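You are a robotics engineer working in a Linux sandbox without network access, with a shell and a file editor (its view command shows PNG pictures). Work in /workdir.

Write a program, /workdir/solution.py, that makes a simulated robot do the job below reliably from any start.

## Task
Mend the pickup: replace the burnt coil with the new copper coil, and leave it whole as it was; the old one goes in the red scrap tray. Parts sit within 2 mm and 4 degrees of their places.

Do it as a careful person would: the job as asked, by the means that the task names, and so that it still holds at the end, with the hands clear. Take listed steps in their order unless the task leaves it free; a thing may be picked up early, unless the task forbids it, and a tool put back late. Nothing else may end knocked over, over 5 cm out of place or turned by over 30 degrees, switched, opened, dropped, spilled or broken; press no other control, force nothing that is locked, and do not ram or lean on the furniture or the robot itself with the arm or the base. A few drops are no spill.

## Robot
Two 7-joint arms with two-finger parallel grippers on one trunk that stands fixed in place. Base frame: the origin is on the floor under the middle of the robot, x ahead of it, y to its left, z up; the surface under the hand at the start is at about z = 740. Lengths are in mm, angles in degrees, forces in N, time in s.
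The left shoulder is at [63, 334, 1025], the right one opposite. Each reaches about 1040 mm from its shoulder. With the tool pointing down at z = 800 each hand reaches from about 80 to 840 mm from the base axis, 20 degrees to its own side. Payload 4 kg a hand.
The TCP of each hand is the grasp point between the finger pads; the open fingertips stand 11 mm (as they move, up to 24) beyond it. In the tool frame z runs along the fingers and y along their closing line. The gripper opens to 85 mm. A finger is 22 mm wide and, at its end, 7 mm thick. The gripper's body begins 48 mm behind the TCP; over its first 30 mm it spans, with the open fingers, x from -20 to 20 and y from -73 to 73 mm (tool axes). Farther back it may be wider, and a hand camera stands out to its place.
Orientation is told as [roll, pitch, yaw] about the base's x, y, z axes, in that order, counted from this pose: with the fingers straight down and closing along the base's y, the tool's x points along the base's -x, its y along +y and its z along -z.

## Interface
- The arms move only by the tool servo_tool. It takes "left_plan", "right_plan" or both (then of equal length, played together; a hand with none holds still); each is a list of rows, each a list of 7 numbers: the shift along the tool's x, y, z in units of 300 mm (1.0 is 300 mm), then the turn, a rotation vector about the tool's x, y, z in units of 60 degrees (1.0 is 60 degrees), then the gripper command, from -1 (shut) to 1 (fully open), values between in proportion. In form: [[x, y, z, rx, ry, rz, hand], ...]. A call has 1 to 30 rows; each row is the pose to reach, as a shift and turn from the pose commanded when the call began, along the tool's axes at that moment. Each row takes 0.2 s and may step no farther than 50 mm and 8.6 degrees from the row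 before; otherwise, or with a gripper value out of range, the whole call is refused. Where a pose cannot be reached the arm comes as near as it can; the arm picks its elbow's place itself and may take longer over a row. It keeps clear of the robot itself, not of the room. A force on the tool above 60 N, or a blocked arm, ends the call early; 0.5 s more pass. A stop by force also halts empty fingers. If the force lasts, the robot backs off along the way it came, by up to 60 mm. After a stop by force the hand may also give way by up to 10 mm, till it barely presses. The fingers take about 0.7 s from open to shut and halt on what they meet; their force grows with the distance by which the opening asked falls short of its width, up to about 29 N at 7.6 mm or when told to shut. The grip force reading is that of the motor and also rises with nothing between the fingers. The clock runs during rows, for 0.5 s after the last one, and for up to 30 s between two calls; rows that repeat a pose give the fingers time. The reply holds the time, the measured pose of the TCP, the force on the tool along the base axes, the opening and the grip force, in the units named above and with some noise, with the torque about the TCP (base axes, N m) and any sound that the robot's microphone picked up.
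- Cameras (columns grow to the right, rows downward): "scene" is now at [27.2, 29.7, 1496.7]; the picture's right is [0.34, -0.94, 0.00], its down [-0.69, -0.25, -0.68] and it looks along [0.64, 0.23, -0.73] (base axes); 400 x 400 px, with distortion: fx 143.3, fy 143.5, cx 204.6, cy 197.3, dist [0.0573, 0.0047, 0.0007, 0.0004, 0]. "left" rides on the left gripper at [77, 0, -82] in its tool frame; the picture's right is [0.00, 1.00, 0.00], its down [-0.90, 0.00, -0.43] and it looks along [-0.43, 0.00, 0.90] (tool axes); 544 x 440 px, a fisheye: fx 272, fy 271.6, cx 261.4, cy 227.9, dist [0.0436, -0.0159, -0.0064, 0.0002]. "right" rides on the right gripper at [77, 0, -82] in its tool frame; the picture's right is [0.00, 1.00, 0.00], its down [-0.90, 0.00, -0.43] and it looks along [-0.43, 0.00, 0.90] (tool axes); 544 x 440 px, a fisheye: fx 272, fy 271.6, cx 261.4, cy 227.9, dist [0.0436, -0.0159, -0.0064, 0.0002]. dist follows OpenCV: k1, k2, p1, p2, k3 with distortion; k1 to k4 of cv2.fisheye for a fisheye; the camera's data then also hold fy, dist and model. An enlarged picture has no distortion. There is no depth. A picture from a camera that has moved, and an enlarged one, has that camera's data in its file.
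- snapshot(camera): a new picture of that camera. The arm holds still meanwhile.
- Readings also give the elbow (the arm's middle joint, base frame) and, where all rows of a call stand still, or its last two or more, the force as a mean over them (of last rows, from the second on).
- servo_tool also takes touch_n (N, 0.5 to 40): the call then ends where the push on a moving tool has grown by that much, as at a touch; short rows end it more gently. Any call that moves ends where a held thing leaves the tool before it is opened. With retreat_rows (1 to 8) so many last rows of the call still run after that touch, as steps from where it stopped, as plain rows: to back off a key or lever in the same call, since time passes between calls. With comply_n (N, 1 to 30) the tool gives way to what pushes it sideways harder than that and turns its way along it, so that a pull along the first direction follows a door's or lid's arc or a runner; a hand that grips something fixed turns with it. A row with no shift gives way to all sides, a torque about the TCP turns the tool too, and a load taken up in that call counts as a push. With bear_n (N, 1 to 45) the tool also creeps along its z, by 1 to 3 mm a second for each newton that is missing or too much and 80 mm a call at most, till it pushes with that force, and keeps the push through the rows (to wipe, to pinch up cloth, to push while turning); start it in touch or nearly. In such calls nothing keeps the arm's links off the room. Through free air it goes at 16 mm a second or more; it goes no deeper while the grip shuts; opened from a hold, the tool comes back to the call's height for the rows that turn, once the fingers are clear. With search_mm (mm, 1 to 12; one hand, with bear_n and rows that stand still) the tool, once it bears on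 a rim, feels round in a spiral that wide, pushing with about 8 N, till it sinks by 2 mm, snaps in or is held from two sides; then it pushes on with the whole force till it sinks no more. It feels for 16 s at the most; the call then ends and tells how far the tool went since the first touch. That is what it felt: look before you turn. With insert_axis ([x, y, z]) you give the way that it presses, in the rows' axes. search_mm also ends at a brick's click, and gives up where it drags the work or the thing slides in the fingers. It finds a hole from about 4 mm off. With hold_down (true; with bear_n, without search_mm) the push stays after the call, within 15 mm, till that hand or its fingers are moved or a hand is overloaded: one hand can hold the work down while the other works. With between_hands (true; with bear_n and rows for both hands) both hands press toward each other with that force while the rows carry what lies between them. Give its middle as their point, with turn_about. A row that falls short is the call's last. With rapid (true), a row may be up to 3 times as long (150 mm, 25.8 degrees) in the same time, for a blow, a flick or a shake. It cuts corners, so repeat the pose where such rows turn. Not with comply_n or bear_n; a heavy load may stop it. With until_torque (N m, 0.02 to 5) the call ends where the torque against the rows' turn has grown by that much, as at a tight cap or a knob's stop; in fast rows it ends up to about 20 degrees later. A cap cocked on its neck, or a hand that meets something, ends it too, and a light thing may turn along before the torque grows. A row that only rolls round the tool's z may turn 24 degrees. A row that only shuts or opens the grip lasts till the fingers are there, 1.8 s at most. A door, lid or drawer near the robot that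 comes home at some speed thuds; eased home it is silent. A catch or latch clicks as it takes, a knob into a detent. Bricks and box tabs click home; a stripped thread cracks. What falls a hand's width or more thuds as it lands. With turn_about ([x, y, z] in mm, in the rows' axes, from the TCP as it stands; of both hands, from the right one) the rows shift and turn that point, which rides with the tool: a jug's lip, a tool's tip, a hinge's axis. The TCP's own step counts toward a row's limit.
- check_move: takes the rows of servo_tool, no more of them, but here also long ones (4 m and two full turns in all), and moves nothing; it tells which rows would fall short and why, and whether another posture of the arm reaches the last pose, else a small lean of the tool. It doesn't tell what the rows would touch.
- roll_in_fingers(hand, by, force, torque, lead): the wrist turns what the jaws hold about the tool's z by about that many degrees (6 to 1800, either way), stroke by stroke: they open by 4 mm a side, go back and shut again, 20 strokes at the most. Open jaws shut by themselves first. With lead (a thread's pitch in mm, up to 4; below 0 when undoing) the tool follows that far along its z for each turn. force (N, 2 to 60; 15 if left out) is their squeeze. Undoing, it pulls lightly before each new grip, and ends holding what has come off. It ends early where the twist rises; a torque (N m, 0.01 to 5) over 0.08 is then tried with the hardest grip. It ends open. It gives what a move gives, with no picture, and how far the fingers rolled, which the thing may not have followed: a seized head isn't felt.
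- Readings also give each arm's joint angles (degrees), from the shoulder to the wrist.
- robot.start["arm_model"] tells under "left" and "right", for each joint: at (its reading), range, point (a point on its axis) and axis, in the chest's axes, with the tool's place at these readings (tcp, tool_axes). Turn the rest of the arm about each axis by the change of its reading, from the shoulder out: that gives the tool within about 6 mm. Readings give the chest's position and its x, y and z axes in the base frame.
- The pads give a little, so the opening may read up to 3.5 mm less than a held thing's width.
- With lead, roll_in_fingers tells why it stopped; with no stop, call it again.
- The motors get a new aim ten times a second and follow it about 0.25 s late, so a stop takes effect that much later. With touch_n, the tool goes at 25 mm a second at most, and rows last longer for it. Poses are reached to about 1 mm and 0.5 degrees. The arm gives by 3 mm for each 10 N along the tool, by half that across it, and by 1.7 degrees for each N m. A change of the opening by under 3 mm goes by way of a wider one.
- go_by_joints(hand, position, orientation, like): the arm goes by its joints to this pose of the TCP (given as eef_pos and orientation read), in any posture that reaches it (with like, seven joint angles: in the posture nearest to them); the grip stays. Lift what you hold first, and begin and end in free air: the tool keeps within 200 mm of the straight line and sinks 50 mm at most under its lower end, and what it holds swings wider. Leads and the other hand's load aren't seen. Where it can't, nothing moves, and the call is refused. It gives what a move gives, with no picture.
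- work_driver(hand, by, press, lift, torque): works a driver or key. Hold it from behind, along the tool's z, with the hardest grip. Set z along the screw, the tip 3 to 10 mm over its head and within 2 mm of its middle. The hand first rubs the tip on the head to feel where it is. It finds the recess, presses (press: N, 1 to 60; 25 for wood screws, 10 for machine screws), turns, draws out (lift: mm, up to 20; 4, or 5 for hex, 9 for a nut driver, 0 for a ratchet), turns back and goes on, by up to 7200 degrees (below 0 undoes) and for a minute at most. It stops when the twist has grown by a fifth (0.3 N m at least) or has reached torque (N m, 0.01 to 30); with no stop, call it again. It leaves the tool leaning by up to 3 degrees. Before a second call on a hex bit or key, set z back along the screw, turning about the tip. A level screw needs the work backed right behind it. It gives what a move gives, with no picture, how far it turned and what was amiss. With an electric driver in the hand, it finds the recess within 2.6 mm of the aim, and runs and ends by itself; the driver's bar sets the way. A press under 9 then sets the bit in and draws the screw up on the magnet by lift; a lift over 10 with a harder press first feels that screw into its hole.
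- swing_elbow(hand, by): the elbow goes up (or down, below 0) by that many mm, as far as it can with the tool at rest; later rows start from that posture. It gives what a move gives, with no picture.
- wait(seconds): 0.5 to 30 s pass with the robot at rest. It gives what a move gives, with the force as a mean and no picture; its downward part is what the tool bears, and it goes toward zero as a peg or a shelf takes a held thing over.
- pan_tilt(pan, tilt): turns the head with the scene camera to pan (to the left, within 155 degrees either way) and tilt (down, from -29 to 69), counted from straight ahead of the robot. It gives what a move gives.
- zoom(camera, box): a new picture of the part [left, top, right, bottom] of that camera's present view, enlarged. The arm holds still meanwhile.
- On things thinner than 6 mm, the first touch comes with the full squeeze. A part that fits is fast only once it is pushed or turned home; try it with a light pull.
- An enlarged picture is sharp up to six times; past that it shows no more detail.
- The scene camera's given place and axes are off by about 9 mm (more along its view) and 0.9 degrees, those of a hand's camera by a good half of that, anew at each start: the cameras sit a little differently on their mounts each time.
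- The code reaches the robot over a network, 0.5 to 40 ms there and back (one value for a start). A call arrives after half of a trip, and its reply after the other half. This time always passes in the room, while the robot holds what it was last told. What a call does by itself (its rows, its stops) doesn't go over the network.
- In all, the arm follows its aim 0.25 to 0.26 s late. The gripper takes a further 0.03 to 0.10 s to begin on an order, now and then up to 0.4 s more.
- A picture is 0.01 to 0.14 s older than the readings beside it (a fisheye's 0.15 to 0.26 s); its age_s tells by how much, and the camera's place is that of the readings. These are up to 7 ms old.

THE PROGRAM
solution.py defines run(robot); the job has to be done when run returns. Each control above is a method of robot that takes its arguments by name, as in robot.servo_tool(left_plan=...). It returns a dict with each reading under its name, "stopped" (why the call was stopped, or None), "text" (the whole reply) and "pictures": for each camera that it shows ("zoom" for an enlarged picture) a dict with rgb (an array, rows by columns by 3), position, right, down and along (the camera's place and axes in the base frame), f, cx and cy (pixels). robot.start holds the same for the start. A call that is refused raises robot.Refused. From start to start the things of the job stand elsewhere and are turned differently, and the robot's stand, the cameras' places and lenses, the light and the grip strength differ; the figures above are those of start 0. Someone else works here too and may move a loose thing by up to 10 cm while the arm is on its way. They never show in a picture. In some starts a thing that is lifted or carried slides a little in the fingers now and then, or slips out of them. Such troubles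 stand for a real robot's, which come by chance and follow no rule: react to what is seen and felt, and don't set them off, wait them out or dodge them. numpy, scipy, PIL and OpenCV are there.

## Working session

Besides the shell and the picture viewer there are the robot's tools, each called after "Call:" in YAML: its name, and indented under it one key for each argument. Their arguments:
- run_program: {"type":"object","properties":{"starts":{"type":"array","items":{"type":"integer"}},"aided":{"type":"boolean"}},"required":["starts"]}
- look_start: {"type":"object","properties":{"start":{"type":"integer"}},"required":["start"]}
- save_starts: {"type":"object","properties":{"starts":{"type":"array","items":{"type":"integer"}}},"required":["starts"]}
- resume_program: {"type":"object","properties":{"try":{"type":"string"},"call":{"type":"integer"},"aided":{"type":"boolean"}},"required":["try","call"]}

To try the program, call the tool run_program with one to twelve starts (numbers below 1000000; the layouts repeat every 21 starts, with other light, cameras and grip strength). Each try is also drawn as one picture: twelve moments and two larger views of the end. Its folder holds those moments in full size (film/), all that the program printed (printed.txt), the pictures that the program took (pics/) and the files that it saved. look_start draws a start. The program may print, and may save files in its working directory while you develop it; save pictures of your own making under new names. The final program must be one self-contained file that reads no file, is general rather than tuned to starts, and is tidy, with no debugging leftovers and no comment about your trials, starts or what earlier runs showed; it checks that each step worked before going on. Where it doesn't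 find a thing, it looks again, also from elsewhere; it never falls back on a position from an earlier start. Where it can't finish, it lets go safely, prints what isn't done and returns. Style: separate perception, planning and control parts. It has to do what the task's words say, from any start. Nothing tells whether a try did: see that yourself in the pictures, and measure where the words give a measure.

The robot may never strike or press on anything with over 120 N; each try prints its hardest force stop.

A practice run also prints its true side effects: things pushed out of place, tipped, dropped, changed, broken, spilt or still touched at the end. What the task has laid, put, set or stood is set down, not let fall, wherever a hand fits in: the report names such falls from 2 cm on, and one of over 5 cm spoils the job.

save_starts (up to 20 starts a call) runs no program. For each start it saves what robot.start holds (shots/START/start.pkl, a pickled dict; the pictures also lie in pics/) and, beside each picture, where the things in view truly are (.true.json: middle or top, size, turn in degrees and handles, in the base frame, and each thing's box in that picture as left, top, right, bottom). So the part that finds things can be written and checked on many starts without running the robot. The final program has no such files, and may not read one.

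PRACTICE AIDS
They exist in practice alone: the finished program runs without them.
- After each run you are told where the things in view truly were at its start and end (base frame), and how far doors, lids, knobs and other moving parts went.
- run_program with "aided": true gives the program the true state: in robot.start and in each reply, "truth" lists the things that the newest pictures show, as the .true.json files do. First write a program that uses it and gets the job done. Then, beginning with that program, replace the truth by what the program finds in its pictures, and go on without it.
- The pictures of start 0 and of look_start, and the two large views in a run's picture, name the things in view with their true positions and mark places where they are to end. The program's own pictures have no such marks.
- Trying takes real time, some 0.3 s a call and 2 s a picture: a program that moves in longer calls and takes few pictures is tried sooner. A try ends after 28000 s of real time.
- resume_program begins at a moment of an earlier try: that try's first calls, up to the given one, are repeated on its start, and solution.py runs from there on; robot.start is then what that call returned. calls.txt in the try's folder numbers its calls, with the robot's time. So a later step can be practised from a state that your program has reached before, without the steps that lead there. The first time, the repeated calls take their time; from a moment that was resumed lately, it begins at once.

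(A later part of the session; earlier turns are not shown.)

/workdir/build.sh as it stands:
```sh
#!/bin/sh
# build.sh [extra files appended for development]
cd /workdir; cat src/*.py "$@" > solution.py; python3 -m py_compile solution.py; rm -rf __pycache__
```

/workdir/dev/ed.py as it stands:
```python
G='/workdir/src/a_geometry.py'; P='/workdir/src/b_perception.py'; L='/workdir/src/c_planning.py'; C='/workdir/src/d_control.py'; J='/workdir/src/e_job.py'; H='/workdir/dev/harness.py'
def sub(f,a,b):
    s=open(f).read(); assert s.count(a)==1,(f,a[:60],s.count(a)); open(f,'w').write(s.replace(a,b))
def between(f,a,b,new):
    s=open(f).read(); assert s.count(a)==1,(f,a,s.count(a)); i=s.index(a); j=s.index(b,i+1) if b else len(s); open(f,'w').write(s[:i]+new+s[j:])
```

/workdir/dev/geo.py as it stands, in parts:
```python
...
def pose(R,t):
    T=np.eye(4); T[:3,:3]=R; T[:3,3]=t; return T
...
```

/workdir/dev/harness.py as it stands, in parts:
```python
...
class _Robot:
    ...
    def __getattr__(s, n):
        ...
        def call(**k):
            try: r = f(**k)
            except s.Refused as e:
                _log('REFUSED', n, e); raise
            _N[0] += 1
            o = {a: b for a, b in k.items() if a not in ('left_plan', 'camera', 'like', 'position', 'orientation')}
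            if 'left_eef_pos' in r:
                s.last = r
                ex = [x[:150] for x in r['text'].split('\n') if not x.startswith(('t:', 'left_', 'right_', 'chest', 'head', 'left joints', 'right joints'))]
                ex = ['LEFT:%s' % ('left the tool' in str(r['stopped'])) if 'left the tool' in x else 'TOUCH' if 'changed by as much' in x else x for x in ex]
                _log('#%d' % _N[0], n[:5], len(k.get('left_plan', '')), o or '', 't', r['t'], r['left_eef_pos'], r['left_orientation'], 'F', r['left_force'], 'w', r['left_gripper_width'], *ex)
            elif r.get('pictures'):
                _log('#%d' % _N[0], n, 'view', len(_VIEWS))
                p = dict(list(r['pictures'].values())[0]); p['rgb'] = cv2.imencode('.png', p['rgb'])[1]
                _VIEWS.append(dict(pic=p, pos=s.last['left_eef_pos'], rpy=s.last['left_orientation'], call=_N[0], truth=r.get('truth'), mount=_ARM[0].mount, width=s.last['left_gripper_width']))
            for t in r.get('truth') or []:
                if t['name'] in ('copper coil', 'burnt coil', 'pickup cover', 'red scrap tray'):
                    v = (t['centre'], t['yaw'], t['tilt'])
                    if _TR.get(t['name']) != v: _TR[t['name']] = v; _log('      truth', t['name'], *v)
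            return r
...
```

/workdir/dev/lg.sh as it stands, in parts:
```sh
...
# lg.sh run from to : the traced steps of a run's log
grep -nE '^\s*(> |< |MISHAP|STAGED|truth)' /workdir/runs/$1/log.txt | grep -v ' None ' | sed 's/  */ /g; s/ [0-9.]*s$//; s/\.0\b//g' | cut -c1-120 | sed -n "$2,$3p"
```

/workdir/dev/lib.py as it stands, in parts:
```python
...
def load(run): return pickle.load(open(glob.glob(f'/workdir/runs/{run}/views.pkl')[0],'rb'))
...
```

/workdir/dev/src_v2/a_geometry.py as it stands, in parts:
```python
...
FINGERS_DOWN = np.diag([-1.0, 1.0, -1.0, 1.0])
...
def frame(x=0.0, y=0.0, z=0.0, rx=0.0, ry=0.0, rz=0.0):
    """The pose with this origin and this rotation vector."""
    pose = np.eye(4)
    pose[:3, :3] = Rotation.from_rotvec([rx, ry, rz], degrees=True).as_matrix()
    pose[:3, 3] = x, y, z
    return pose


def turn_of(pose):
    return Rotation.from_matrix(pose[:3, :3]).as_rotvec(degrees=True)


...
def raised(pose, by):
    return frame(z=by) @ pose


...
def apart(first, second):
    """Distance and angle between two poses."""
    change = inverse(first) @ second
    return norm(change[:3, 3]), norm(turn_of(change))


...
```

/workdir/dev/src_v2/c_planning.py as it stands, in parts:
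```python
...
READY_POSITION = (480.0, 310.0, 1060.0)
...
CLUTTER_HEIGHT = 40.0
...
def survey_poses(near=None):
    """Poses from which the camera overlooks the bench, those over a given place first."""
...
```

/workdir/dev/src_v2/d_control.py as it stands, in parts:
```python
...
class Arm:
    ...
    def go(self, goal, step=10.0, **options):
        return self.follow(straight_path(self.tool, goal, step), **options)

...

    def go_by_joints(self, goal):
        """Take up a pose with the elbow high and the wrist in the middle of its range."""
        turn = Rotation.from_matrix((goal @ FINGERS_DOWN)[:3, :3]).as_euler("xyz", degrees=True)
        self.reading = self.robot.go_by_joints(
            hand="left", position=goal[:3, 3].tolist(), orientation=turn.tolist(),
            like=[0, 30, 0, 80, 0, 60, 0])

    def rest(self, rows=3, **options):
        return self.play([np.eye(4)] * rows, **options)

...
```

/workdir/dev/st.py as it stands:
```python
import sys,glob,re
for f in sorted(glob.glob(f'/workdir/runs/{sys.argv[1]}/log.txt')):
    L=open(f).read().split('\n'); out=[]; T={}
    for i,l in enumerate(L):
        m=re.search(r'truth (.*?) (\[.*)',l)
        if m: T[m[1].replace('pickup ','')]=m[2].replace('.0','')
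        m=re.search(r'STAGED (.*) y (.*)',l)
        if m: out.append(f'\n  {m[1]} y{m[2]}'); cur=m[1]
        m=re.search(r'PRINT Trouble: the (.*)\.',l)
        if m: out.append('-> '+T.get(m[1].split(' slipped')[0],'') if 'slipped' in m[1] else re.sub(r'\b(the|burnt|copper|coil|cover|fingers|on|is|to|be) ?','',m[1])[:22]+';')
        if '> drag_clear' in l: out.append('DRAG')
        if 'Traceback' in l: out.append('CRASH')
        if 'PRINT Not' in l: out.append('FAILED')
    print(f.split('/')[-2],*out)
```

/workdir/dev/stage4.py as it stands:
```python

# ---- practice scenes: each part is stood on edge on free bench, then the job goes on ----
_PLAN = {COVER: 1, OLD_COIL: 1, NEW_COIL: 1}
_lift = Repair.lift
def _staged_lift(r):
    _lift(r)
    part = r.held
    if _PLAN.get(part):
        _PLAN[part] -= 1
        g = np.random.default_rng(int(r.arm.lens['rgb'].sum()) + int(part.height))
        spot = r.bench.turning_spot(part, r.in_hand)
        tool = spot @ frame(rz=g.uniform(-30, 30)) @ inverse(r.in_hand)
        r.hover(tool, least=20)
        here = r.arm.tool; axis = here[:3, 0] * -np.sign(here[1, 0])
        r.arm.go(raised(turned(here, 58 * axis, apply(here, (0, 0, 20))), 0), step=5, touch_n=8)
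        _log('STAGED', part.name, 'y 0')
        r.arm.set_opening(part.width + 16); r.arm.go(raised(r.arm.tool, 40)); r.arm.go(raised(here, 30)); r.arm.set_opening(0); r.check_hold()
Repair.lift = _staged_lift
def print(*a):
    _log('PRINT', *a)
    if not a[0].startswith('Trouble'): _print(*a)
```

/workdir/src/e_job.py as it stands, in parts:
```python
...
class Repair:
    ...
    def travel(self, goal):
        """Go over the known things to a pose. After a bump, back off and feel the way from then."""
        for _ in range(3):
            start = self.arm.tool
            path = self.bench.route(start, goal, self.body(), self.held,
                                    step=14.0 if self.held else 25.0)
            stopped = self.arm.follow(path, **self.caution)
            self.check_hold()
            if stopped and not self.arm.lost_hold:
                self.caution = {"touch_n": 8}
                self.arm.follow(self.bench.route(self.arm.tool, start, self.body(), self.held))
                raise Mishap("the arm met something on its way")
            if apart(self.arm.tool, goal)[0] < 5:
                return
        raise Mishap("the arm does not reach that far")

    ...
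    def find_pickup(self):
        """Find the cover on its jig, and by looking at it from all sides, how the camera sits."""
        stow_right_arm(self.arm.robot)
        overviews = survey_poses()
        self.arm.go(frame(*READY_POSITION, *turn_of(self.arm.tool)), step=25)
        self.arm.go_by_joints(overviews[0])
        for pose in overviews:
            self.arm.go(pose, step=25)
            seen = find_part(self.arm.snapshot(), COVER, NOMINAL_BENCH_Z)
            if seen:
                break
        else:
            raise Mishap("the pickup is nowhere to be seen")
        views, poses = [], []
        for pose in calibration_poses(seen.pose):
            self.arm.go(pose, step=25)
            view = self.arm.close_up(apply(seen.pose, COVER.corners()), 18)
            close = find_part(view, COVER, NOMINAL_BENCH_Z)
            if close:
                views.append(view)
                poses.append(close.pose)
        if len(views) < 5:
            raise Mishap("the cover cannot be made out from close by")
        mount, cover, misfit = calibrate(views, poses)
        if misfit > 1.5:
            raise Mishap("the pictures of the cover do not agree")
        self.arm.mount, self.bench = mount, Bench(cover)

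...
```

Call:
run_program:
  starts: [1,4]
  aided: true

```text
start 1: the program ran to its end; ended at 216 s after 128 calls; force stops 0; side effects: none; picture: runs/026_start1/film.png
truly, at the start (base frame, mm): copper coil middle [732.0, 530.0, 747.0], turned 17.0 degrees; pickup cover middle [655.0, 300.0, 780.0], turned -90.0 degrees; scrap top [752.0, 290.0, 744.0], turned 79.0 degrees; steel rule middle [470.0, 690.0, 940.0], turned 8.0 degrees; beaker of water middle [310.0, 720.0, 995.0], turned 0.0 degrees; masking tape middle [530.0, 780.0, 952.0], turned 0.0 degrees; open-ended spanner middle [165.0, 671.0, 941.0], turned 5.0 degrees; tremolo spring middle [428.0, 805.0, 944.0], turned 75.0 degrees; tremolo spring middle [410.0, 820.0, 944.0], turned 60.0 degrees; brass thumb nut middle [560.0, 61.0, 745.0], turned -90.0 degrees; brass thumb nut middle [560.0, 18.0, 745.0], turned -90.0 degrees; brass thumb nut middle [560.0, 104.0, 745.0], turned -90.0 degrees; brass thumb nut middle [560.0, -25.0, 745.0], turned -90.0 degrees; glass cleaning dish middle [320.0, 830.0, 958.0], turned 0.0 degrees; spacer middle [625.0, 61.0, 745.0], turned -90.0 degrees; spacer middle [625.0, 18.0, 745.0], turned -90.0 degrees
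truly, at the end (base frame, mm): copper coil middle [732.0, 530.0, 747.0], turned 17.0 degrees; pickup cover middle [481.0, 252.0, 749.0], turned 84.0 degrees; burnt coil middle [388.0, 270.0, 755.0], turned 80.0 degrees; scrap top [752.0, 290.0, 744.0], turned 79.0 degrees; red scrap tray middle [752.0, 290.0, 751.0], turned 79.0 degrees; spacer middle [625.0, 104.0, 745.0], turned -90.0 degrees; brass thumb nut middle [560.0, 104.0, 745.0], turned -90.0 degrees; spacer middle [625.0, 61.0, 745.0], turned -90.0 degrees; brass thumb nut middle [560.0, 61.0, 745.0], turned -90.0 degrees; pickup leaflet middle [932.0, 357.0, 873.0], turned -91.0 degrees; spacer middle [625.0, 18.0, 745.0], turned -90.0 degrees; pedal shell middle [735.0, 36.0, 760.0], turned -93.0 degrees; brass thumb nut middle [560.0, 18.0, 745.0], turned -90.0 degrees; spacer middle [625.0, -25.0, 745.0], turned -90.0 degrees; brass thumb nut middle [560.0, -25.0, 745.0], turned -90.0 degrees; steel rule middle [470.0, 690.0, 940.0], turned 8.0 degrees
Not done: laying the burnt coil in the scrap tray, fitting the copper coil, snapping the cover back on.

start 4: the program ran to its end; ended at 499 s after 308 calls; force stops 0; side effects: none; picture: runs/026_start4/film.png
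truly, at the start (base frame, mm): copper coil middle [721.0, 306.0, 747.0], turned -141.0 degrees; pickup cover middle [655.0, 300.0, 780.0], turned -90.0 degrees; scrap top [563.0, 479.0, 744.0], turned 148.0 degrees; steel rule middle [470.0, 690.0, 940.0], turned 8.0 degrees; beaker of water middle [310.0, 720.0, 995.0], turned 0.0 degrees; masking tape middle [530.0, 780.0, 952.0], turned 0.0 degrees; open-ended spanner middle [165.0, 671.0, 941.0], turned 5.0 degrees; tremolo spring middle [428.0, 805.0, 944.0], turned 75.0 degrees; brass thumb nut middle [560.0, 18.0, 745.0], turned -90.0 degrees; brass thumb nut middle [560.0, -25.0, 745.0], turned -90.0 degrees; brass thumb nut middle [560.0, 61.0, 745.0], turned -90.0 degrees; tremolo spring middle [410.0, 820.0, 944.0], turned 60.0 degrees; red scrap tray middle [563.0, 479.0, 751.0], turned 148.0 degrees; brass thumb nut middle [560.0, 104.0, 745.0], turned -90.0 degrees; glass cleaning dish middle [320.0, 830.0, 958.0], turned 0.0 degrees; spacer middle [625.0, 18.0, 745.0], turned -90.0 degrees
truly, at the end (base frame, mm): copper coil middle [655.0, 300.0, 777.0], turned -90.0 degrees; pickup cover middle [554.0, 292.0, 749.0], turned -58.0 degrees; burnt coil middle [562.0, 480.0, 751.0], turned 148.0 degrees; scrap top [563.0, 479.0, 744.0], turned 148.0 degrees; red scrap tray middle [563.0, 479.0, 751.0], turned 148.0 degrees; brass thumb nut middle [560.0, 104.0, 745.0], turned -90.0 degrees; brass thumb nut middle [560.0, 61.0, 745.0], turned -90.0 degrees; pickup leaflet middle [910.0, 421.0, 873.0], turned -93.0 degrees; pedal shell middle [735.0, 36.0, 760.0], turned -93.0 degrees; brass thumb nut middle [560.0, 18.0, 745.0], turned -90.0 degrees; brass thumb nut middle [560.0, -25.0, 745.0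], turned -90.0 degrees; steel rule middle [470.0, 690.0, 940.0], turned 8.0 degrees; pedal base middle [590.0, -150.0, 768.0], turned -90.0 degrees
Not done: snapping the cover back on.
```

```bash
cd /workdir && python3 dev/st.py '026*' | cut -c1-250; c(){ sed 's/  */ /g; s/ [0-9.]*s$//; s/\.0\b//g; s/\([0-9]\.[0-9]\)[0-9]*/\1/g' | cut -c1-200; }; n=$(grep -n 'STAGED burnt' runs/026_start1/log.txt | cut -d: -f1); tail -n +$n runs/026_start1/log.txt | grep -v "None\|view" | head -42 | c; echo;  n=$(grep -n '> fit_cover' runs/026_start4/log.txt | head -1| cut -d: -f1); tail -n +$n runs/026_start4/log.txt | grep -v "None\|view" | head -75 | tail -58| c
```

```text
026_start1 
  cover y0 -> [479, 251, 749] 84 0 
  burnt coil y0 -> [388, 270, 755] 80 90 DRAG arm does not reach tha; DRAG arm does not reach tha; DRAG arm does not reach tha; DRAG arm does not reach tha; DRAG arm does not reach tha; DRAG arm does not reach tha; DRAG arm does not reach tha; DRAG a
026_start4 -> [526, 252, 749] 63 0 
  burnt coil y0 -> [407, 253, 747] 78 0 
  copper coil y0 -> [415, 248, 747] -106 0 arm does not reach tha; -> [569, 289, 749] -47 0 arm does not reach tha; arm does not reach tha; arm does not reach tha; arm does not reach tha; arm does not reach tha; arm does not reach tha; arm does not r
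 STAGED burnt coil y 0
 #71 servo 5 t 146.6 [380.4, 270.5, 798.5] [18.6, -0.5, -99.5] F [0, -0.6, 0.2] w 46.7
 truth burnt coil [388, 270, 755] 80 90
 #72 servo 6 t 148.3 [380.4, 270.5, 838.9] [18.6, -0.5, -99.4] F [-0.9, 0.3, -0.2] w 46.7
 #73 servo 5 t 150.1 [385.7, 269.3, 831.4] [0.3, -0.6, -99.4] F [0.5, 0, -0.1] w 46.7
 #74 servo 5 t 152.1 [385.8, 269.4, 831.5] [0.3, -0.6, -99.4] F [-0.4, -0.6, 0.2] w 0
 MISHAP the burnt coil slipped from the fingers
 PRINT Trouble: the burnt coil slipped from the fingers.
 > recover
 #75 servo 4 t 153.4 [385.6, 269.4, 835.9] [0.4, -0.6, -99.4] F [0.1, -0.7, -0.9] w 0
 > scrap_old_coil
 > approach burnt coil
 < grasp burnt coil [385.7 268.3 812.3 | 0 0 80.6] open 44 gap 50.2 cost 1
 #76 servo 20 t 158 [386.2, 268.8, 837.5] [0.1, 0.2, 122] F [-0.4, 0.1, -0.4] w 0
 #77 servo 8 t 160 [384.2, 268, 837.7] [-0.1, 0, 86.6] F [0.6, -0.1, -0.3] w 0 left hand out of reach, approached as far as the arm can: row 6 (row 6: joint 6, 7 at its end (1 is at the shoulder); sho
 #78 servo 5 t 162 [384.2, 268, 837.7] [-0.1, -0.1, 86.6] F [-0.8, 0, 0] w 43.9
 > search burnt coil
 #81 servo 4 t 163.8 [383.9, 267.8, 867.4] [-0.1, -0.1, 86.6] F [0.3, 0.1, -0.5] w 43.9
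 #82 servo 5 t 165.7 [383.9, 267.8, 867.3] [-0.1, -0.1, 86.6] F [0.5, 0.1, 1.1] w 85
 #83 servo 16 t 169.5 [335.9, 267.1, 979.5] [-0.1, 14.9, -179.7] F [0.1, 0.9, -0.4] w 85
 #86 servo 13 t 173 [375.9, 298.9, 980.4] [-14.1, 5.4, 109.5] F [-0.5, 0.3, -1.5] w 85
 #89 servo 12 t 176.7 [601.6, 300.2, 978.7] [-0.3, 15.1, 179.5] F [0.6, -0.3, -0.7] w 85
 < find_part burnt coil [393.8 267.1 753 | 89.7 -0.1 80.9] o0.9 h0.9
 > drag_clear burnt coil
 < drag burnt coil ([386.9 268.3 764.5 | 0 0 80.9], [-24.6 3.9 0. ])
 #92 servo 17 t 182.2 [404.9, 268.6, 831.3] [-1.7, 0.2, 90.6] F [0.2, 0.6, 0.3] w 85 left hand out of reach, approached as far as the arm can: row 14 (row 14: joint 6, 7 at its end (1 is at the should
 #93 servo 4 t 182.9 [402.4, 268.3, 829.9] [-1.4, -0.4, 90.1] F [-0.8, 0.5, 1] w 85 left hand out of reach, approached as far as the arm can: row 1 (row 1: joint 6, 7 at its end (1 is at the shoulder)
 #94 servo 4 t 183.7 [399.8, 266.9, 828.6] [-1.5, -0.4, 89.3] F [0.1, 0.3, -0.1] w 85 left hand out of reach, approached as far as the arm can: row 1 (row 1: joint 6, 7 at its end (1 is at the shoulde
 MISHAP the arm does not reach that far
 PRINT Trouble: the arm does not reach that far.
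 > recover
 #95 servo 3 t 184.8 [399.8, 267.1, 833.6] [-1.4, -0.4, 89.3] F [0, -0.3, 0.2] w 85
 > scrap_old_coil
 > approach burnt coil
 > drag_clear burnt coil
 < drag burnt coil ([386.9 268.3 764.5 | 0 0 80.9], [-24.6 3.9 0. ])
 #96 servo 4 t 185.7 [397.5, 267.2, 831.5] [-1.4, -0.4, 88.8] F [0.2, 0.5, 0.2] w 85 left hand out of reach, approached as far as the arm can: row 1 (row 1: joint 6, 7 at its end (1 is at the shoulder
 #97 servo 4 t 186.4 [395.6, 266, 830.2] [-1.4, -0.3, 88.3] F [0.4, 0.5, -0.5] w 85 left hand out of reach, approached as far as the arm can: row 1 (row 1: joint 6, 7 at its end (1 is at the shoulder)
 #98 servo 4 t 187.2 [394.4, 266.5, 829.5] [-1.4, -0.4, 87.8] F [-0.1, 0.1, 0.7] w 85 left hand out of reach, approached as far as the arm can: row 1 (row 1: joint 6, 7 at its end (1 is at the shoulde
 MISHAP the arm does not reach that far
 PRINT Trouble: the arm does not reach that far.
 > recover

 > seat
 #139 servo 20 t 268.8 [617.3, 288.3, 824.4] [-0.5, 0.1, 132.3] F [0.5, 0.8, -0.1] w 36.9 left hand out of reach, approached as far as the arm can: row 18 (row 18: joint 7 at its end (1 is at the shou
 truth pickup cover [618, 288, 803] -48 1
 #140 servo 10 t 269.6 [617.3, 288.2, 824.7] [-0.5, 0.1, 132.3] F [0.5, -0.8, -0.6] w 36.9 left hand out of reach, approached as far as the arm can: row 1 (row 1: joint 7 at its end (1 is at the shoul
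 truth pickup cover [618, 287, 803] -48 1
 #141 servo 11 t 270.5 [617.3, 288.2, 824.7] [-0.5, 0.1, 132.4] F [-0.4, -0.4, -0.3] w 36.9 left hand out of reach, approached as far as the arm can: row 2 (row 2: joint 7 at its end (1 is at the shou
 #142 servo 11 t 271.4 [617, 288.4, 824.6] [-0.5, 0.1, 132.4] F [-0.7, 0.5, -0.1] w 36.9 left hand out of reach, approached as far as the arm can: row 2 (row 2: joint 7 at its end (1 is at the shoulde
 MISHAP the arm does not reach that far
 PRINT Trouble: the arm does not reach that far.
 > recover
 #143 servo 4 t 272.8 [617.4, 287.9, 829] [-0.5, 0.1, 132.4] F [-0.8, 0.4, -1.2] w 36.9
 truth pickup cover [618, 287, 807] -48 1
 > put_by
 #144 servo 9 t 275.4 [552.1, 292.2, 799.8] [-0.2, 0.6, 132.4] F [-1, -0.3, -0.5] w 0.1 LEFT:True
 truth pickup cover [569, 289, 749] -47 0
 MISHAP the cover slipped from the fingers
 PRINT Trouble: the cover slipped from the fingers.
 > recover
 #145 servo 4 t 276.7 [552.3, 292.3, 840.5] [-0.2, 0.6, 132.4] F [-0.1, -0.3, -0.3] w 0.1
 > fit_cover
 > approach cover
 < grasp cover [586.2 289.6 813.2 | 0 0 132.2] open 51 gap 23.9 cost 0.5
 #146 servo 5 t 278.3 [586.3, 289.9, 840.6] [-0.1, 0, 132.4] F [-0.3, 0.2, -0.1] w 0.1
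 #147 servo 5 t 280.2 [586.3, 289.9, 840.6] [-0.1, 0, 132.4] F [0.2, 0.2, 0.9] w 51.8
 > search cover
 < find_part cover [568.9 289.7 758.3 | -0 0 -46.8] o0.9 h0.8
 < grasp cover [568.9 289.7 765.1 | 0 -0 133.2] open 51 gap 4.1 cost 0.5
 #150 servo 6 t 282.4 [568.7, 289.1, 792] [0, -0.1, 132.9] F [0.3, -0.8, 0.2] w 51.8
 < confirm_part cover [569.2 289.6 759.3 | 0 -0 133.2] o1.0 h0.9
 > grip cover
 < grasp cover [569.2 289.6 766.1 | 0 -0 133.2] open 51 gap 5.2 cost 0.5
 #152 servo 4 {'touch_n': 6} t 283.8 [568.8, 289.3, 787.3] [0, -0.1, 133.4] F [0.1, 0.8, 0.1] w 51.8
 #153 servo 17 {'touch_n': 5} t 287.7 [569, 290.3, 766.4] [0.2, 0.2, 132.9] F [-0.2, 0.2, 0.2] w 51.8
 #154 servo 5 t 289.4 [569.1, 290.3, 766.5] [0.2, 0.2, 132.9] F [-0.2, -0.6, -0.4] w 37.4
 truth pickup cover [570, 290, 750] -47 0
 > lift
 #155 servo 11 t 292.2 [569.4, 289.6, 787.9] [0.2, 0.2, 132.9] F [0.6, -0.3, 0.1] w 37.4
 truth pickup cover [570, 289, 771] -47 0
 < find_in_fingers cover [570.5 289.5 780.2 | 0.4 -0.3 132.5] o0.9 h0.9
 in hand [-0.8 -0.7 -7.7 | 0.2 -0.5 -0.4]
 > seat
 #157 servo 11 t 293.5 [582.7, 291.6, 822] [0.1, 0.4, 127.1] F [0.4, -0.3, 0.5] w 37.4 left hand out of reach, approached as far as the arm can: row 3 (row 3: joint 7 at its end (1 is at the shoulder)
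 truth pickup cover [583, 291, 805] -53 0
 #158 servo 9 t 294.2 [582.7, 291.8, 821.9] [0.1, 0.4, 127.1] F [0.4, 0.2, 1.1] w 37.4 left hand out of reach, approached as far as the arm can: row 1 (row 1: joint 7 at its end (1 is at the shoulder)
 #159 servo 9 t 295 [582.7, 291.8, 821.9] [0.1, 0.4, 127.1] F [0, 0.5, 0.4] w 37.4 left hand out of reach, approached as far as the arm can: row 1 (row 1: joint 7 at its end (1 is at the shoulder); sh
 MISHAP the arm does not reach that far
 PRINT Trouble: the arm does not reach that far.
 > recover
 #160 servo 3 t 296.1 [582.2, 291.9, 827.8] [0.1, 0.4, 127.1] F [-0.1, 0.7, 0.7] w 37.4
 truth pickup cover [583, 291, 811] -53 0
 > put_by
 #161 servo 6 t 297.9 [552.7, 292.8, 799.2] [-0.1, 0.2, 127.1] F [0, 0.8, -0.2] w 37.4
 truth pickup cover [553, 292, 782] -53 0
 < find_part copper coil [656.1 300.2 783.5 | 0 -0 -90] o0.9 h0.7
 > lay_down [554 292 759.2 | 0 0 126.7]
 < find_in_fingers cover [553.8 292.6 791.5 | 0.1 -0.3 126.7] o1.0 h0.7
 in hand [-0.8 -0.7 -7.7 | 0.2 -0.5 -0.4]
 #164 servo 9 {'touch_n': 3} t 300.7 [554.4, 292.2, 770.7] [-0.4, 0.7, 127.1] F [-0.8, 0, -0.3] w 37.4
```

```bash
cd /workdir && c(){ sed 's/  */ /g; s/ [0-9.]*s$//; s/\.0\b//g; s/\([0-9]\.[0-9]\)[0-9]*/\1/g; s/left hand out of reach, approached as far as the arm can//; s/F \[.*\] w/w/' | cut -c1-160; }; n=$(grep -n 'STAGED copper' runs/026_start4/log.txt | cut -d: -f1); tail -n +$n runs/026_start4/log.txt | grep -E "#.*servo|MISH|> " | head -42 | c; head -5 runs/026_start4/calls.txt | cut -c1-300; ls runs/026_start4; python3 - <<'E'
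import pickle,glob,numpy as np
s=pickle.load(open(sorted(glob.glob('/workdir/shots/*/start.pkl'))[0],'rb'))
print(s['arm_model']['left'])
E
grep -l "out of reach" runs/01[1-9]*/log.txt runs/02*/log.txt; ls dev
```

```text
 #102 servo 5 t 201.8 [403.3, 252.3, 793.1] [23.1, 0.1, -100.2] w 46
 #103 servo 6 t 203.6 [403.9, 252.7, 833] [23.1, 0.1, -100.2] w 46
 #104 servo 6 t 205.9 [409.8, 252, 826.8] [-0.5, 0.4, -100.3] w 46
 #105 servo 5 t 208 [409.8, 252, 826.8] [-0.5, 0.4, -100.3] w 0
 MISHAP the copper coil slipped from the fingers
 > recover
 #106 servo 3 t 209.2 [409.4, 252.1, 834.8] [-0.5, 0.4, -100.3] w 0
 > fit_new_coil
 > approach copper coil
 #107 servo 20 t 213.7 [409.8, 251.8, 835.6] [0.2, -0.4, 120.8] w 0
 #108 servo 8 t 215.8 [408.3, 251.4, 836.7] [-0.4, 0.1, 90] w 0 : row 5 (row 5: joint 6, 7 at its end (1 is at the shoulder); short by 1 mm and 3 degrees)
 #109 servo 5 t 217.7 [408.2, 251.5, 836.7] [-0.4, 0, 90] w 43.6
 > search copper coil
 #112 servo 20 t 222.7 [413.6, 248.1, 800.7] [-0.2, 0.1, -133.3] w 43.6
 #113 servo 6 t 224.4 [416.4, 247.5, 794.4] [0.1, 0.1, -105.7] w 43.6
 > grip copper coil
 #115 servo 6 {'touch_n': 6} t 226.3 [414.5, 249.5, 781.1] [-0.2, -0.3, -105.7] w 43.6
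 #116 servo 13 {'touch_n': 5} t 229.4 [415.2, 248.7, 765.3] [0.1, 0, -105.7] w 43.6
 #117 servo 5 t 231.3 [415.2, 248.8, 765.3] [0.1, 0, -105.7] w 30.3
 > lift
 #118 servo 11 t 234.1 [416, 249, 786.9] [0.1, 0, -105.7] w 30.3
 > seat
 #120 servo 20 t 238.7 [655.7, 299.8, 823.9] [-0.5, 0.2, -89.8] w 30.3
 #121 servo 1 t 239.4 [656.6, 300.4, 822.6] [-0.5, 0.2, -89.8] w 30.3
 #123 servo 3 {'touch_n': 8} t 240.8 [654.6, 299.9, 814.3] [-0.2, -0.3, -90.3] w 30.3
 #124 servo 3 {'touch_n': 8} t 241.9 [655.7, 300.1, 814.3] [-0.4, 0.2, -89.8] w 30.3
 #125 servo 9 {'touch_n': 5} t 244.4 [654.8, 300.7, 804.2] [-0.5, 0.2, -89.8] w 30.3
 #126 servo 14 {'touch_n': 8} t 247.1 [655.6, 300.5, 795.7] [-0.4, 0.1, -89.8] w 30.3 TOUCH
 > let_go
 #128 servo 5 t 248.9 [655.6, 300.5, 795.7] [-0.4, 0.1, -89.8] w 37.9
 #129 servo 4 t 250.3 [656.1, 300.3, 820.3] [-0.4, 0.2, -89.8] w 37.9
 > fit_cover
 > approach cover
 #131 servo 9 t 252.7 [520.6, 254.5, 795] [0, -0.1, -117.9] w 37.9
 #132 servo 5 t 254.4 [520.6, 254.5, 795] [0, -0.1, -117.9] w 51.1
 > grip cover
 #134 servo 5 {'touch_n': 6} t 256 [522.4, 250.8, 787.4] [0, -0.1, -117.9] w 51.1
 #135 servo 17 {'touch_n': 5} t 260 [522.2, 250.8, 767] [0, -0.1, -117.5] w 51.1
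 #136 servo 5 t 261.7 [522.2, 250.8, 767] [0, -0.1, -117.5] w 36.9
 > lift
 #137 servo 11 t 264.4 [523.1, 250.8, 787.5] [0, -0.1, -117.5] w 36.9
 > seat
1 12.0 s go_by_joints
2 14.5 s servo_tool
3 23.3 s go_by_joints
4 24.4 s servo_tool
5 24.4 s snapshot
calls.txt
film
film.png
log.txt
pics
printed.txt
solution.py
views.pkl
{'at': [35.79, 27.19, 67.38, 94.08, -25.76, 76.11, -144.29], 'range': [[-175.0, 175.0], [-126.0, 126.0], [-175.0, 175.0], [2.0, 145.0], [-175.0, 175.0], [-117.0, 117.0], [-175.0, 175.0]], 'point': [[60.0, 330.0, -128.4], [63.1, 334.4, 0.0], [144.8, 283.3, 187.1], [225.6, 222.1, 371.6], [392.9, 335.0, 319.2], [476.5, 394.9, 293.9], [476.9, 394.8, 126.4]], 'axis': [[0.0, 0.0, -1.0], [0.5848, 0.8112, 0.0], [0.3706, -0.2672, 0.8895], [-0.4411, 0.7922, 0.4218], [0.7889, 0.5663, -0.2386], [-0.5832, 0.8123, -0.0003], [0.0014, 0.0006, -1.0]], 'slides': [False, False, False, False, False, False, False], 'tcp': [477.1, 394.9, -15.6], 'tool_axes': [[-1.0, 0.0006, -0.0014], [0.0006, 1.0, 0.0006], [0.0014, 0.0006, -1.0]]}
runs/018_start2/log.txt
runs/026_start1/log.txt
runs/026_start4/log.txt
base.py
dropmodel.py
ed.py
geo.py
geo2.py
harness.py
lg.sh
lib.py
mont.py
ms.py
solution_v1.py
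src_v1
src_v2
st.py
stage1.py
stage2.py
stage3.py
stage4.py
sv.py
t1.py
t2.py
t3.py
t4.py
```

```bash
cd /workdir && cat > /tmp/e.py <<'E'
exec(open('/workdir/dev/ed.py').read())
between(C,'    def go_by_joints(self, goal):','    def rest(','''    def unwind(self, goal):
        """Go to a high pose, with the elbow up and the wrist in the middle of its range."""
        self.go(frame(*READY_POSITION, *turn_of(self.tool)), step=25)
        turn = Rotation.from_matrix((goal @ FINGERS_DOWN)[:3, :3]).as_euler("xyz", degrees=True)
        self.reading = self.robot.go_by_joints(
            hand="left", position=goal[:3, 3].tolist(), orientation=turn.tolist(),
            like=[0, 30, 0, 80, 0, 60, 0])

''')
sub(J,'''        self.arm.go(frame(*READY_POSITION, *turn_of(self.arm.tool)), step=25)
        self.arm.go_by_joints(overviews[0])
''','''        self.arm.unwind(overviews[0])
''')
sub(J,'''            if apart(self.arm.tool, goal)[0] < 5:
                return
''','''            if max(apart(self.arm.tool, goal)) < 5:
                return
            if attempt == 1:
                self.arm.go(raised(self.arm.tool, CLUTTER_HEIGHT))
                self.arm.unwind(survey_poses()[0])
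''')
sub(J,'''        for _ in range(3):
            start = self.arm.tool''','''        for attempt in range(4):
            start = self.arm.tool''')
sub(J,'''        """Go over the known things to a pose. After a bump, back off and feel the way from then."""
''','''        """Go over the known things to a pose, in a fresh posture if the arm keeps falling short.

        After a bump the hand backs off, and from then on it feels its way.
        """
''')
sub(H,"'w', r['left_gripper_width'], *ex)","'w', r['left_gripper_width'], *ex, 'J', ' '.join('%.0f' % j for j in r['left_joint angles']))")
E
python3 /tmp/e.py; ./build.sh dev/harness.py dev/stage4.py
```

```text
(no output)
```

Call:
run_program:
  starts: [1,4]
  aided: true

```text
start 1: the program ran to its end; ended at 366 s after 201 calls; force stops 0; side effects: none; picture: runs/027_start1/film.png
truly, at the start (base frame, mm): copper coil middle [732.0, 530.0, 747.0], turned 17.0 degrees; pickup cover middle [655.0, 300.0, 780.0], turned -90.0 degrees; scrap top [752.0, 290.0, 744.0], turned 79.0 degrees; steel rule middle [470.0, 690.0, 940.0], turned 8.0 degrees; beaker of water middle [310.0, 720.0, 995.0], turned 0.0 degrees; masking tape middle [530.0, 780.0, 952.0], turned 0.0 degrees; open-ended spanner middle [165.0, 671.0, 941.0], turned 5.0 degrees; tremolo spring middle [428.0, 805.0, 944.0], turned 75.0 degrees; tremolo spring middle [410.0, 820.0, 944.0], turned 60.0 degrees; brass thumb nut middle [560.0, 61.0, 745.0], turned -90.0 degrees; brass thumb nut middle [560.0, 18.0, 745.0], turned -90.0 degrees; brass thumb nut middle [560.0, 104.0, 745.0], turned -90.0 degrees; brass thumb nut middle [560.0, -25.0, 745.0], turned -90.0 degrees; glass cleaning dish middle [320.0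, 830.0, 958.0], turned 0.0 degrees; spacer middle [625.0, 61.0, 745.0], turned -90.0 degrees; spacer middle [625.0, 18.0, 745.0], turned -90.0 degrees
truly, at the end (base frame, mm): copper coil middle [655.0, 300.0, 777.0], turned -90.0 degrees; pickup cover middle [655.0, 300.0, 780.0], turned -90.0 degrees; burnt coil middle [751.0, 289.0, 751.0], turned -101.0 degrees; scrap top [752.0, 290.0, 744.0], turned 79.0 degrees; red scrap tray middle [752.0, 290.0, 751.0], turned 79.0 degrees; spacer middle [625.0, 104.0, 745.0], turned -90.0 degrees; brass thumb nut middle [560.0, 104.0, 745.0], turned -90.0 degrees; brass thumb nut middle [560.0, 61.0, 745.0], turned -90.0 degrees; pickup leaflet middle [932.0, 357.0, 873.0], turned -91.0 degrees; brass thumb nut middle [560.0, 18.0, 745.0], turned -90.0 degrees; pedal shell middle [735.0, 36.0, 760.0], turned -93.0 degrees; brass thumb nut middle [560.0, -25.0, 745.0], turned -90.0 degrees; steel rule middle [470.0, 690.0, 940.0], turned 8.0 degrees; pedal base middle [590.0, -150.0, 768.0], turned -90.0 degrees
The pickup is mended.

start 4: the program ran to its end; ended at 555 s after 327 calls; force stops 0; side effects: none; picture: runs/027_start4/film.png
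truly, at the start (base frame, mm): copper coil middle [721.0, 306.0, 747.0], turned -141.0 degrees; pickup cover middle [655.0, 300.0, 780.0], turned -90.0 degrees; scrap top [563.0, 479.0, 744.0], turned 148.0 degrees; steel rule middle [470.0, 690.0, 940.0], turned 8.0 degrees; beaker of water middle [310.0, 720.0, 995.0], turned 0.0 degrees; masking tape middle [530.0, 780.0, 952.0], turned 0.0 degrees; open-ended spanner middle [165.0, 671.0, 941.0], turned 5.0 degrees; tremolo spring middle [428.0, 805.0, 944.0], turned 75.0 degrees; brass thumb nut middle [560.0, 18.0, 745.0], turned -90.0 degrees; brass thumb nut middle [560.0, -25.0, 745.0], turned -90.0 degrees; brass thumb nut middle [560.0, 61.0, 745.0], turned -90.0 degrees; tremolo spring middle [410.0, 820.0, 944.0], turned 60.0 degrees; red scrap tray middle [563.0, 479.0, 751.0], turned 148.0 degrees; brass thumb nut middle [560.0, 104.0, 745.0], turned -90.0 degrees; glass cleaning dish middle [320.0, 830.0, 958.0], turned 0.0 degrees; spacer middle [625.0, 18.0, 745.0], turned -90.0 degrees
truly, at the end (base frame, mm): copper coil middle [435.0, 332.0, 747.0], turned -68.0 degrees; pickup cover middle [491.0, 252.0, 749.0], turned 48.0 degrees; burnt coil middle [564.0, 479.0, 751.0], turned 148.0 degrees; scrap top [563.0, 479.0, 744.0], turned 148.0 degrees; red scrap tray middle [563.0, 479.0, 751.0], turned 148.0 degrees; brass thumb nut middle [560.0, 104.0, 745.0], turned -90.0 degrees; brass thumb nut middle [560.0, 61.0, 745.0], turned -90.0 degrees; pickup leaflet middle [910.0, 421.0, 873.0], turned -93.0 degrees; pedal shell middle [735.0, 36.0, 760.0], turned -93.0 degrees; brass thumb nut middle [560.0, 18.0, 745.0], turned -90.0 degrees; brass thumb nut middle [560.0, -25.0, 745.0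], turned -90.0 degrees; steel rule middle [470.0, 690.0, 940.0], turned 8.0 degrees; pedal base middle [590.0, -150.0, 768.0], turned -90.0 degrees
Not done: fitting the copper coil, snapping the cover back on.
```

```bash
cd /workdir && cat > dev/c.sh <<'E'
#!/bin/sh
sed 's/  */ /g; s/ [0-9.]*s$//; s/\([0-9]\)\.[0-9]*/\1/g; s/left hand out of reach, approached as far as the arm can.*J/OOR J/; s/F \[.*\] w/w/; s/{.touch_n.: /t/; s/ t [0-9]* / /; s/,//g' | cut -c1-130
E
chmod +x dev/c.sh; python3 dev/st.py '027*' | cut -c1-250; n=$(grep -n 'STAGED copper' runs/027_start4/log.txt | cut -d: -f1); tail -n +$((n-4)) runs/027_start4/log.txt | grep -E "#.*(servo|go_by)|MISH|> |truth copper" | head -64 | dev/c.sh;  grep -A14 "> drag_clear" runs/027_start1/log.txt | grep -E "truth|drag" | dev/c.sh
```

```text
027_start1 
  cover y0 -> [481, 252, 749] 92 0 -> [655, 300, 777] -90 0 
  burnt coil y0 -> [396, 263, 747] 83 0 -> [538, 380, 747] 47 0 -> [573, 345, 747] -67 0 -> [584, 307, 747] -37 0
027_start4 -> [490, 252, 749] 48 0 
  burnt coil y0 -> [380, 267, 755] 94 90 DRAG 
  copper coil y0 -> [384, 268, 755] -86 90 DRAG -> [396, 267, 747] -57 180 arm met something its ; arm met something its ; arm met something its ; arm met something its ; arm met something its ; arm met something its ; arm met something its ; FAILED
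 #125 servo 9 [376 267 794] [0 0 -85] w 29 J 43 34 44 130 -46 32 -58
 truth copper coil [376 268 776] -85 0
 #126 servo 11 t8} [372 267 791] [17 0 -85] w 29 OOR J -11 34 -38 145 -71 -29 -41
 truth copper coil [377 268 774] -85 17
 #127 servo 5 [372 267 791] [17 0 -85] w 46 J -11 34 -38 145 -71 -29 -41
 truth copper coil [384 268 755] -86 90
 #128 servo 6 [372 266 831] [17 0 -85] w 46 J -11 22 -36 142 -96 -21 -16
 #129 servo 5 [375 267 823] [0 0 -85] w 46 J -28 36 -55 127 -132 -41 24
 #130 servo 5 [375 267 823] [0 0 -85] w 0 J -28 36 -55 127 -132 -41 24
 MISHAP the copper coil slipped from the fingers
 > recover
 #131 servo 3 [375 267 832] [0 0 -85] w 0 J -29 35 -56 126 -133 -42 25
 > fit_new_coil
 > approach copper coil
 #132 servo 20 [376 267 833] [0 -0 136] w 0 J -38 58 -85 125 -115 -69 143
 #133 servo 8 [376 268 834] [-0 0 95] w 0 J -37 75 -100 125 -108 -89 176
 #134 servo 5 [376 268 834] [-0 0 95] w 43 J -37 75 -100 125 -108 -89 176
 > search copper coil
 #137 servo 4 [376 268 864] [-0 0 95] w 43 J -37 74 -106 123 -112 -94 176
 #138 servo 5 [376 268 864] [-0 0 95] w 85 J -37 74 -106 123 -112 -94 176
 #139 servo 15 [326 267 979] [-0 15 180] w 85 J -57 42 -121 130 -128 -76 96
 #142 servo 13 [365 298 980] [-14 5 109] w 85 J -47 62 -126 126 -119 -98 160
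 #145 servo 12 [601 300 982] [0 15 -179] w 85 J -36 63 -100 88 -104 -92 124
 #148 servo 7 [479 300 978] [0 15 -180] w 85 J -46 59 -109 110 -111 -90 110
 #150 servo 10 [600 169 978] [-7 12 148] w 85 J -18 63 -97 83 -102 -94 143
 #152 servo 11 [659 359 979] [5 13 -159] w 85 J -37 65 -97 75 -103 -91 119
 > drag_clear copper coil
 #154 servo 18 [385 269 813] [-0 0 94] w 85 J -36 80 -100 125 -104 -93 175
 #155 servo 5 [384 269 813] [-0 0 94] w 0 J -36 80 -100 125 -104 -93 175
 #156 servo 20 t4} [384 268 794] [0 -0 94] w 0 TOUCH J -36 82 -98 126 -101 -92 175
 #157 servo 4 t12} [384 269 799] [-0 -0 94] w 0 J -36 81 -98 126 -102 -92 175
 #158 servo 9 t12} [360 266 799] [-0 -0 94] w 0 J -35 80 -98 130 -103 -90 170
 #159 servo 5 t12} [360 266 790] [0 -0 94] w 0 J -35 81 -97 130 -101 -90 170
 #160 servo 15 t12} [410 271 788] [0 -0 94] w 0 J -30 101 -115 122 -94 -117 175
 truth copper coil [401 269 747] -85 180
 #161 servo 5 [409 270 829] [-0 -0 94] w 0 J -31 92 -114 120 -101 -112 175
 #162 servo 5 [409 270 829] [-0 -0 94] w 44 J -31 92 -114 120 -101 -112 175
 > search copper coil
 #164 servo 5 [401 269 794] [0 0 94] w 44 J -34 91 -106 123 -98 -103 175
 > grip copper coil
 #166 servo 6 t6} [400 268 780] [-0 -0 94] w 44 J -34 90 -102 124 -96 -100 175
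 #167 servo 13 t5} [401 268 765] [0 0 94] w 44 J -34 93 -101 124 -94 -101 176
 #168 servo 5 [401 268 765] [0 0 94] w 30 J -34 93 -101 124 -94 -101 176
 > lift
 #169 servo 11 [400 269 786] [0 0 94] w 30 J -34 91 -104 123 -97 -102 175
 truth copper coil [400 270 768] -85 180
 > seat
 #171 servo 20 [415 269 798] [0 0 94] w 0 OOR J -29 100 -116 120 -94 -117 176
 truth copper coil [396 267 747] -57 180
 #172 servo 11 [415 270 798] [0 0 94] w 0 OOR J -29 100 -116 120 -94 -117 175
 MISHAP the copper coil slipped from the fingers
 > recover
 #173 servo 3 [415 270 814] [0 0 94] w 0 J -30 96 -115 120 -98 -115 175
 > fit_new_coil
 > approach copper coil
 #174 servo 4 [408 270 817] [0 0 94] w 0 J -31 95 -114 121 -99 -113 174
 #175 servo 5 [408 270 817] [0 0 94] w 44 J -31 95 -114 121 -99 -113 174
 > search copper coil
 #178 servo 8 [395 265 793] [-0 -0 123] w 44 J -34 86 -101 124 -99 -97 146
 > grip copper coil
 #180 servo 6 t6} [396 266 780] [0 0 123] w 44 J -35 88 -100 124 -98 -96 147
 #181 servo 3 t8} [395 267 781] [-0 -0 122] w 44 J -34 88 -100 124 -97 -97 146
 #182 servo 14 t5} [396 267 764] [0 0 122] w 44 J -35 90 -98 125 -95 -96 147
 #183 servo 5 [396 267 764] [0 0 122] w 30 J -35 90 -98 125 -95 -96 147
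```

```bash
cd /workdir && n=$(grep -n '#183 ' runs/027_start4/log.txt | cut -d: -f1); tail -n +$((n+1)) runs/027_start4/log.txt | grep -E "#.*(servo|go_by)|MISH|> " | head -14 | sed 's/  */ /g' | cut -c1-330; cat runs/027*/log.txt | grep -o "F \[.*J" | sed 's/F \[[^]]*\] w [0-9.]* //; s/[0-9][0-9.]*/N/g' | sort | uniq -c | cut -c1-260; sed -n 1,70p runs/027_start1/log.txt | grep -E "#.*(servo|go_by)" | dev/c.sh | head -20
```

```text
 > lift
 #184 servo 11 t 333.2 [396.6, 266.5, 785.8] [0.3, 0.2, 122.9] F [1.4, 0.5, -1.2] w 30.3 J -35 87 -100 124 -98 -96 147
 > seat
 #186 servo 20 t 335.9 [492.7, 278.8, 797.9] [-0.2, -0.2, 110.6] F [-0.5, 0.6, -1.1] w 30.3 left hand out of reach, approached as far as the arm can: row 9 (row 9: joint 6, 7 at its end (1 is at the shoulder); short by 12.0 mm and 1.0 degrees J -30 99 -114 106 -88 -116 175
 #187 servo 8 t 336.6 [493.4, 279.3, 798.7] [-0.2, -0.1, 110.6] F [0.1, -0.9, -0.1] w 30.3 left hand out of reach, approached as far as the arm can: row 1 (row 1: joint 6, 7 at its end (1 is at the shoulder); short by 23.0 mm and 3.0 degrees J -29 100 -116 106 -87 -117 175
 #188 servo 15 t 337.3 [493.4, 279.4, 798.6] [-0.2, -0.1, 110.6] F [0.0, 0.7, -0.1] w 30.3 left hand out of reach, approached as far as the arm can: row 1 (row 1: joint 6, 7 at its end (1 is at the shoulder); short by 14.0 mm and 2.0 degrees J -29 100 -116 106 -87 -117 175
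 #189 servo 6 t 339.0 [493.1, 279.0, 838.3] [-0.2, -0.1, 110.7] F [0.0, -0.7, -0.8] w 30.3 J -31 91 -113 104 -95 -112 175
 #190 servo 11 t 340.6 [485.3, 291.4, 935.7] [-0.3, 0.0, 111.1] F [-0.5, -0.6, -1.3] w 30.3 left hand out of reach, approached as far as the arm can: row 5 (row 5: joint 6, 7 at its end (1 is at the shoulder); short by 26.0 mm and 0.0 degrees J -31 81 -120 99 -104 -118 175
 > recover
 #191 servo 3 t 341.9 [485.2, 291.5, 940.4] [-0.3, 0.0, 111.1] F [0.2, 0.1, 0.0] w 30.3 J -31 81 -120 98 -105 -118 175
 > put_by
 #192 servo 15 t 345.4 [434.6, 333.0, 796.1] [0.2, 0.0, 111.1] F [-0.4, 0.2, -0.9] w 30.3 J -44 88 -102 118 -98 -99 174
 > lay_down [434.0 332.0 753.6 | 0.0 0.0 -68.6]
 #195 servo 9 {'touch_n': 3} t 348.1 [433.8, 332.7, 770.3] [-0.3, 0.3, 111.0] F [-0.3, 0.5, -1.0] w 30.3 J -44 90 -99 119 -94 -98 174
    268 J
      5 LEFT:True J
      8 TOUCH J
      2 heard: pop J
      1 heard: snap TOUCH J
      4 left hand out of reach, approached as far as the arm can: row N (row N: joint N at its end (N is at the shoulder); short by N mm and N degrees) J
      6 left hand out of reach, approached as far as the arm can: row N (row N: joint N, N at its end (N is at the shoulder); short by N mm and N degrees J
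      1 left hand out of reach, approached as far as the arm can: row N (row N: joint N, N at its end (N is at the shoulder); short by N mm and N degrees LEFT:True J
      2 left hand out of reach, approached as far as the arm can: row N (row N: joint N, N at its end (N is at the shoulder); short by N mm and N degrees) J
      7 left hand out of reach, approached as far as the arm can: row N (row N: joint N, N at its end (N is at the shoulder); short by N mm and N degrees) the left upper arm leant on something, up to N N stops so far: N stopped in row N (left hand): the arm wa
     80 stops so far: N J
      7 stops so far: N TOUCH J
 #1 go_by 0 {'hand': 'right'} [433 453 1064] [0 0 0] w 85 J 8 12 33 91 -7 79 -154
 #2 servo 9 [479 309 1059] [0 0 0] w 85 J 23 16 27 86 -7 79 -175
 #3 go_by 0 {'hand': 'left'} [599 300 980] [0 15 -180] w 85 J -3 25 -9 90 6 51 -8
 #4 servo 3 [599 300 980] [0 15 -180] w 85 J -3 25 -9 90 6 51 -8
 #6 servo 8 [622 306 853] [-0 25 -180] w 85 J 1 34 -3 107 12 15 -14
 #8 servo 15 [633 303 841] [-19 -0 90] w 85 J -14 41 -28 99 41 30 52
 #10 servo 5 [653 316 830] [-0 0 90] w 85 J -11 52 -25 70 22 62 74
 #12 servo 15 [612 305 829] [0 0 179] w 85 J 1 45 -3 81 2 54 -4
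 #14 servo 16 [632 304 843] [19 0 -89] w 85 J 16 37 19 100 -25 26 -72
 #16 servo 5 [653 305 829] [0 -0 -89] w 85 J 8 50 13 71 -11 61 -85
 #18 servo 16 [598 299 980] [-0 15 179] w 85 J -2 25 -9 90 7 51 -9
 #20 servo 16 [655 299 820] [0 -0 90] w 85 J -11 54 -29 69 26 63 70
 #21 servo 5 [656 300 820] [0 -0 90] w 51 J -11 54 -29 69 26 63 70
 #23 servo 3 t6} [654 300 816] [-0 0 90] w 51 J -11 55 -29 70 26 62 70
 #24 servo 16 t5} [655 299 795] [-0 0 89] w 51 J -11 56 -28 70 27 60 70
 #25 servo 5 [654 299 796] [0 0 89] w 37 J -11 56 -28 70 27 60 70
 #26 servo 11 [655 299 817] [-0 0 89] w 37 heard: pop J -11 55 -29 69 26 62 71
 #28 servo 20 [533 266 798] [-0 0 -137] w 36 J 12 40 6 99 -6 41 -45
 #29 servo 11 [481 251 797] [0 0 -81] w 36 J 24 37 20 110 -20 37 -90
 #30 servo 11 t8} [470 251 791] [39 0 -81] w 36 OOR J 15 42 -15 145 -40 -50 -84
```

```bash
cd /workdir && grep -h REFUSED runs/027*/log.txt | sort | uniq -c | cut -c1-400; grep -h "leant" runs/027_start4/log.txt | head -2 | sed 's/  */ /g' | cut -c1-520; grep -l "leant\|REFUSED" runs/0*/log.txt
```

```text
      1      REFUSED go_by_joints it found no way there; nothing moved
 #207 servo 20 t 367.3 [450.1, 332.4, 801.7] [-0.2, -0.1, 110.0] F [-0.2, 0.9, -0.7] w 29.9 left hand out of reach, approached as far as the arm can: row 3 (row 3: joint 6, 7 at its end (1 is at the shoulder); short by 8.0 mm and 1.0 degrees) the left upper arm leant on something, up to 19 N stops so far: 1 stopped in row 3 (left hand): the arm was blocked (upper arm on something outside); the commanded pose is now the measured one J -41 94 -109 115 -94 -109 176
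 #225 servo 20 {'touch_n': 8} t 394.5 [450.0, 333.4, 800.9] [-0.2, 0.2, 110.5] F [1.2, -0.5, -0.7] w 29.8 left hand out of reach, approached as far as the arm can: row 3 (row 3: joint 6, 7 at its end (1 is at the shoulder); short by 7.0 mm and 1.0 degrees) the left upper arm leant on something, up to 20 N stops so far: 2 stopped in row 3 (left hand): the arm was blocked (upper arm on something outside); the commanded pose is now the measured one J -41 94 -109 115 -94 -109 176
runs/027_start4/log.txt
```

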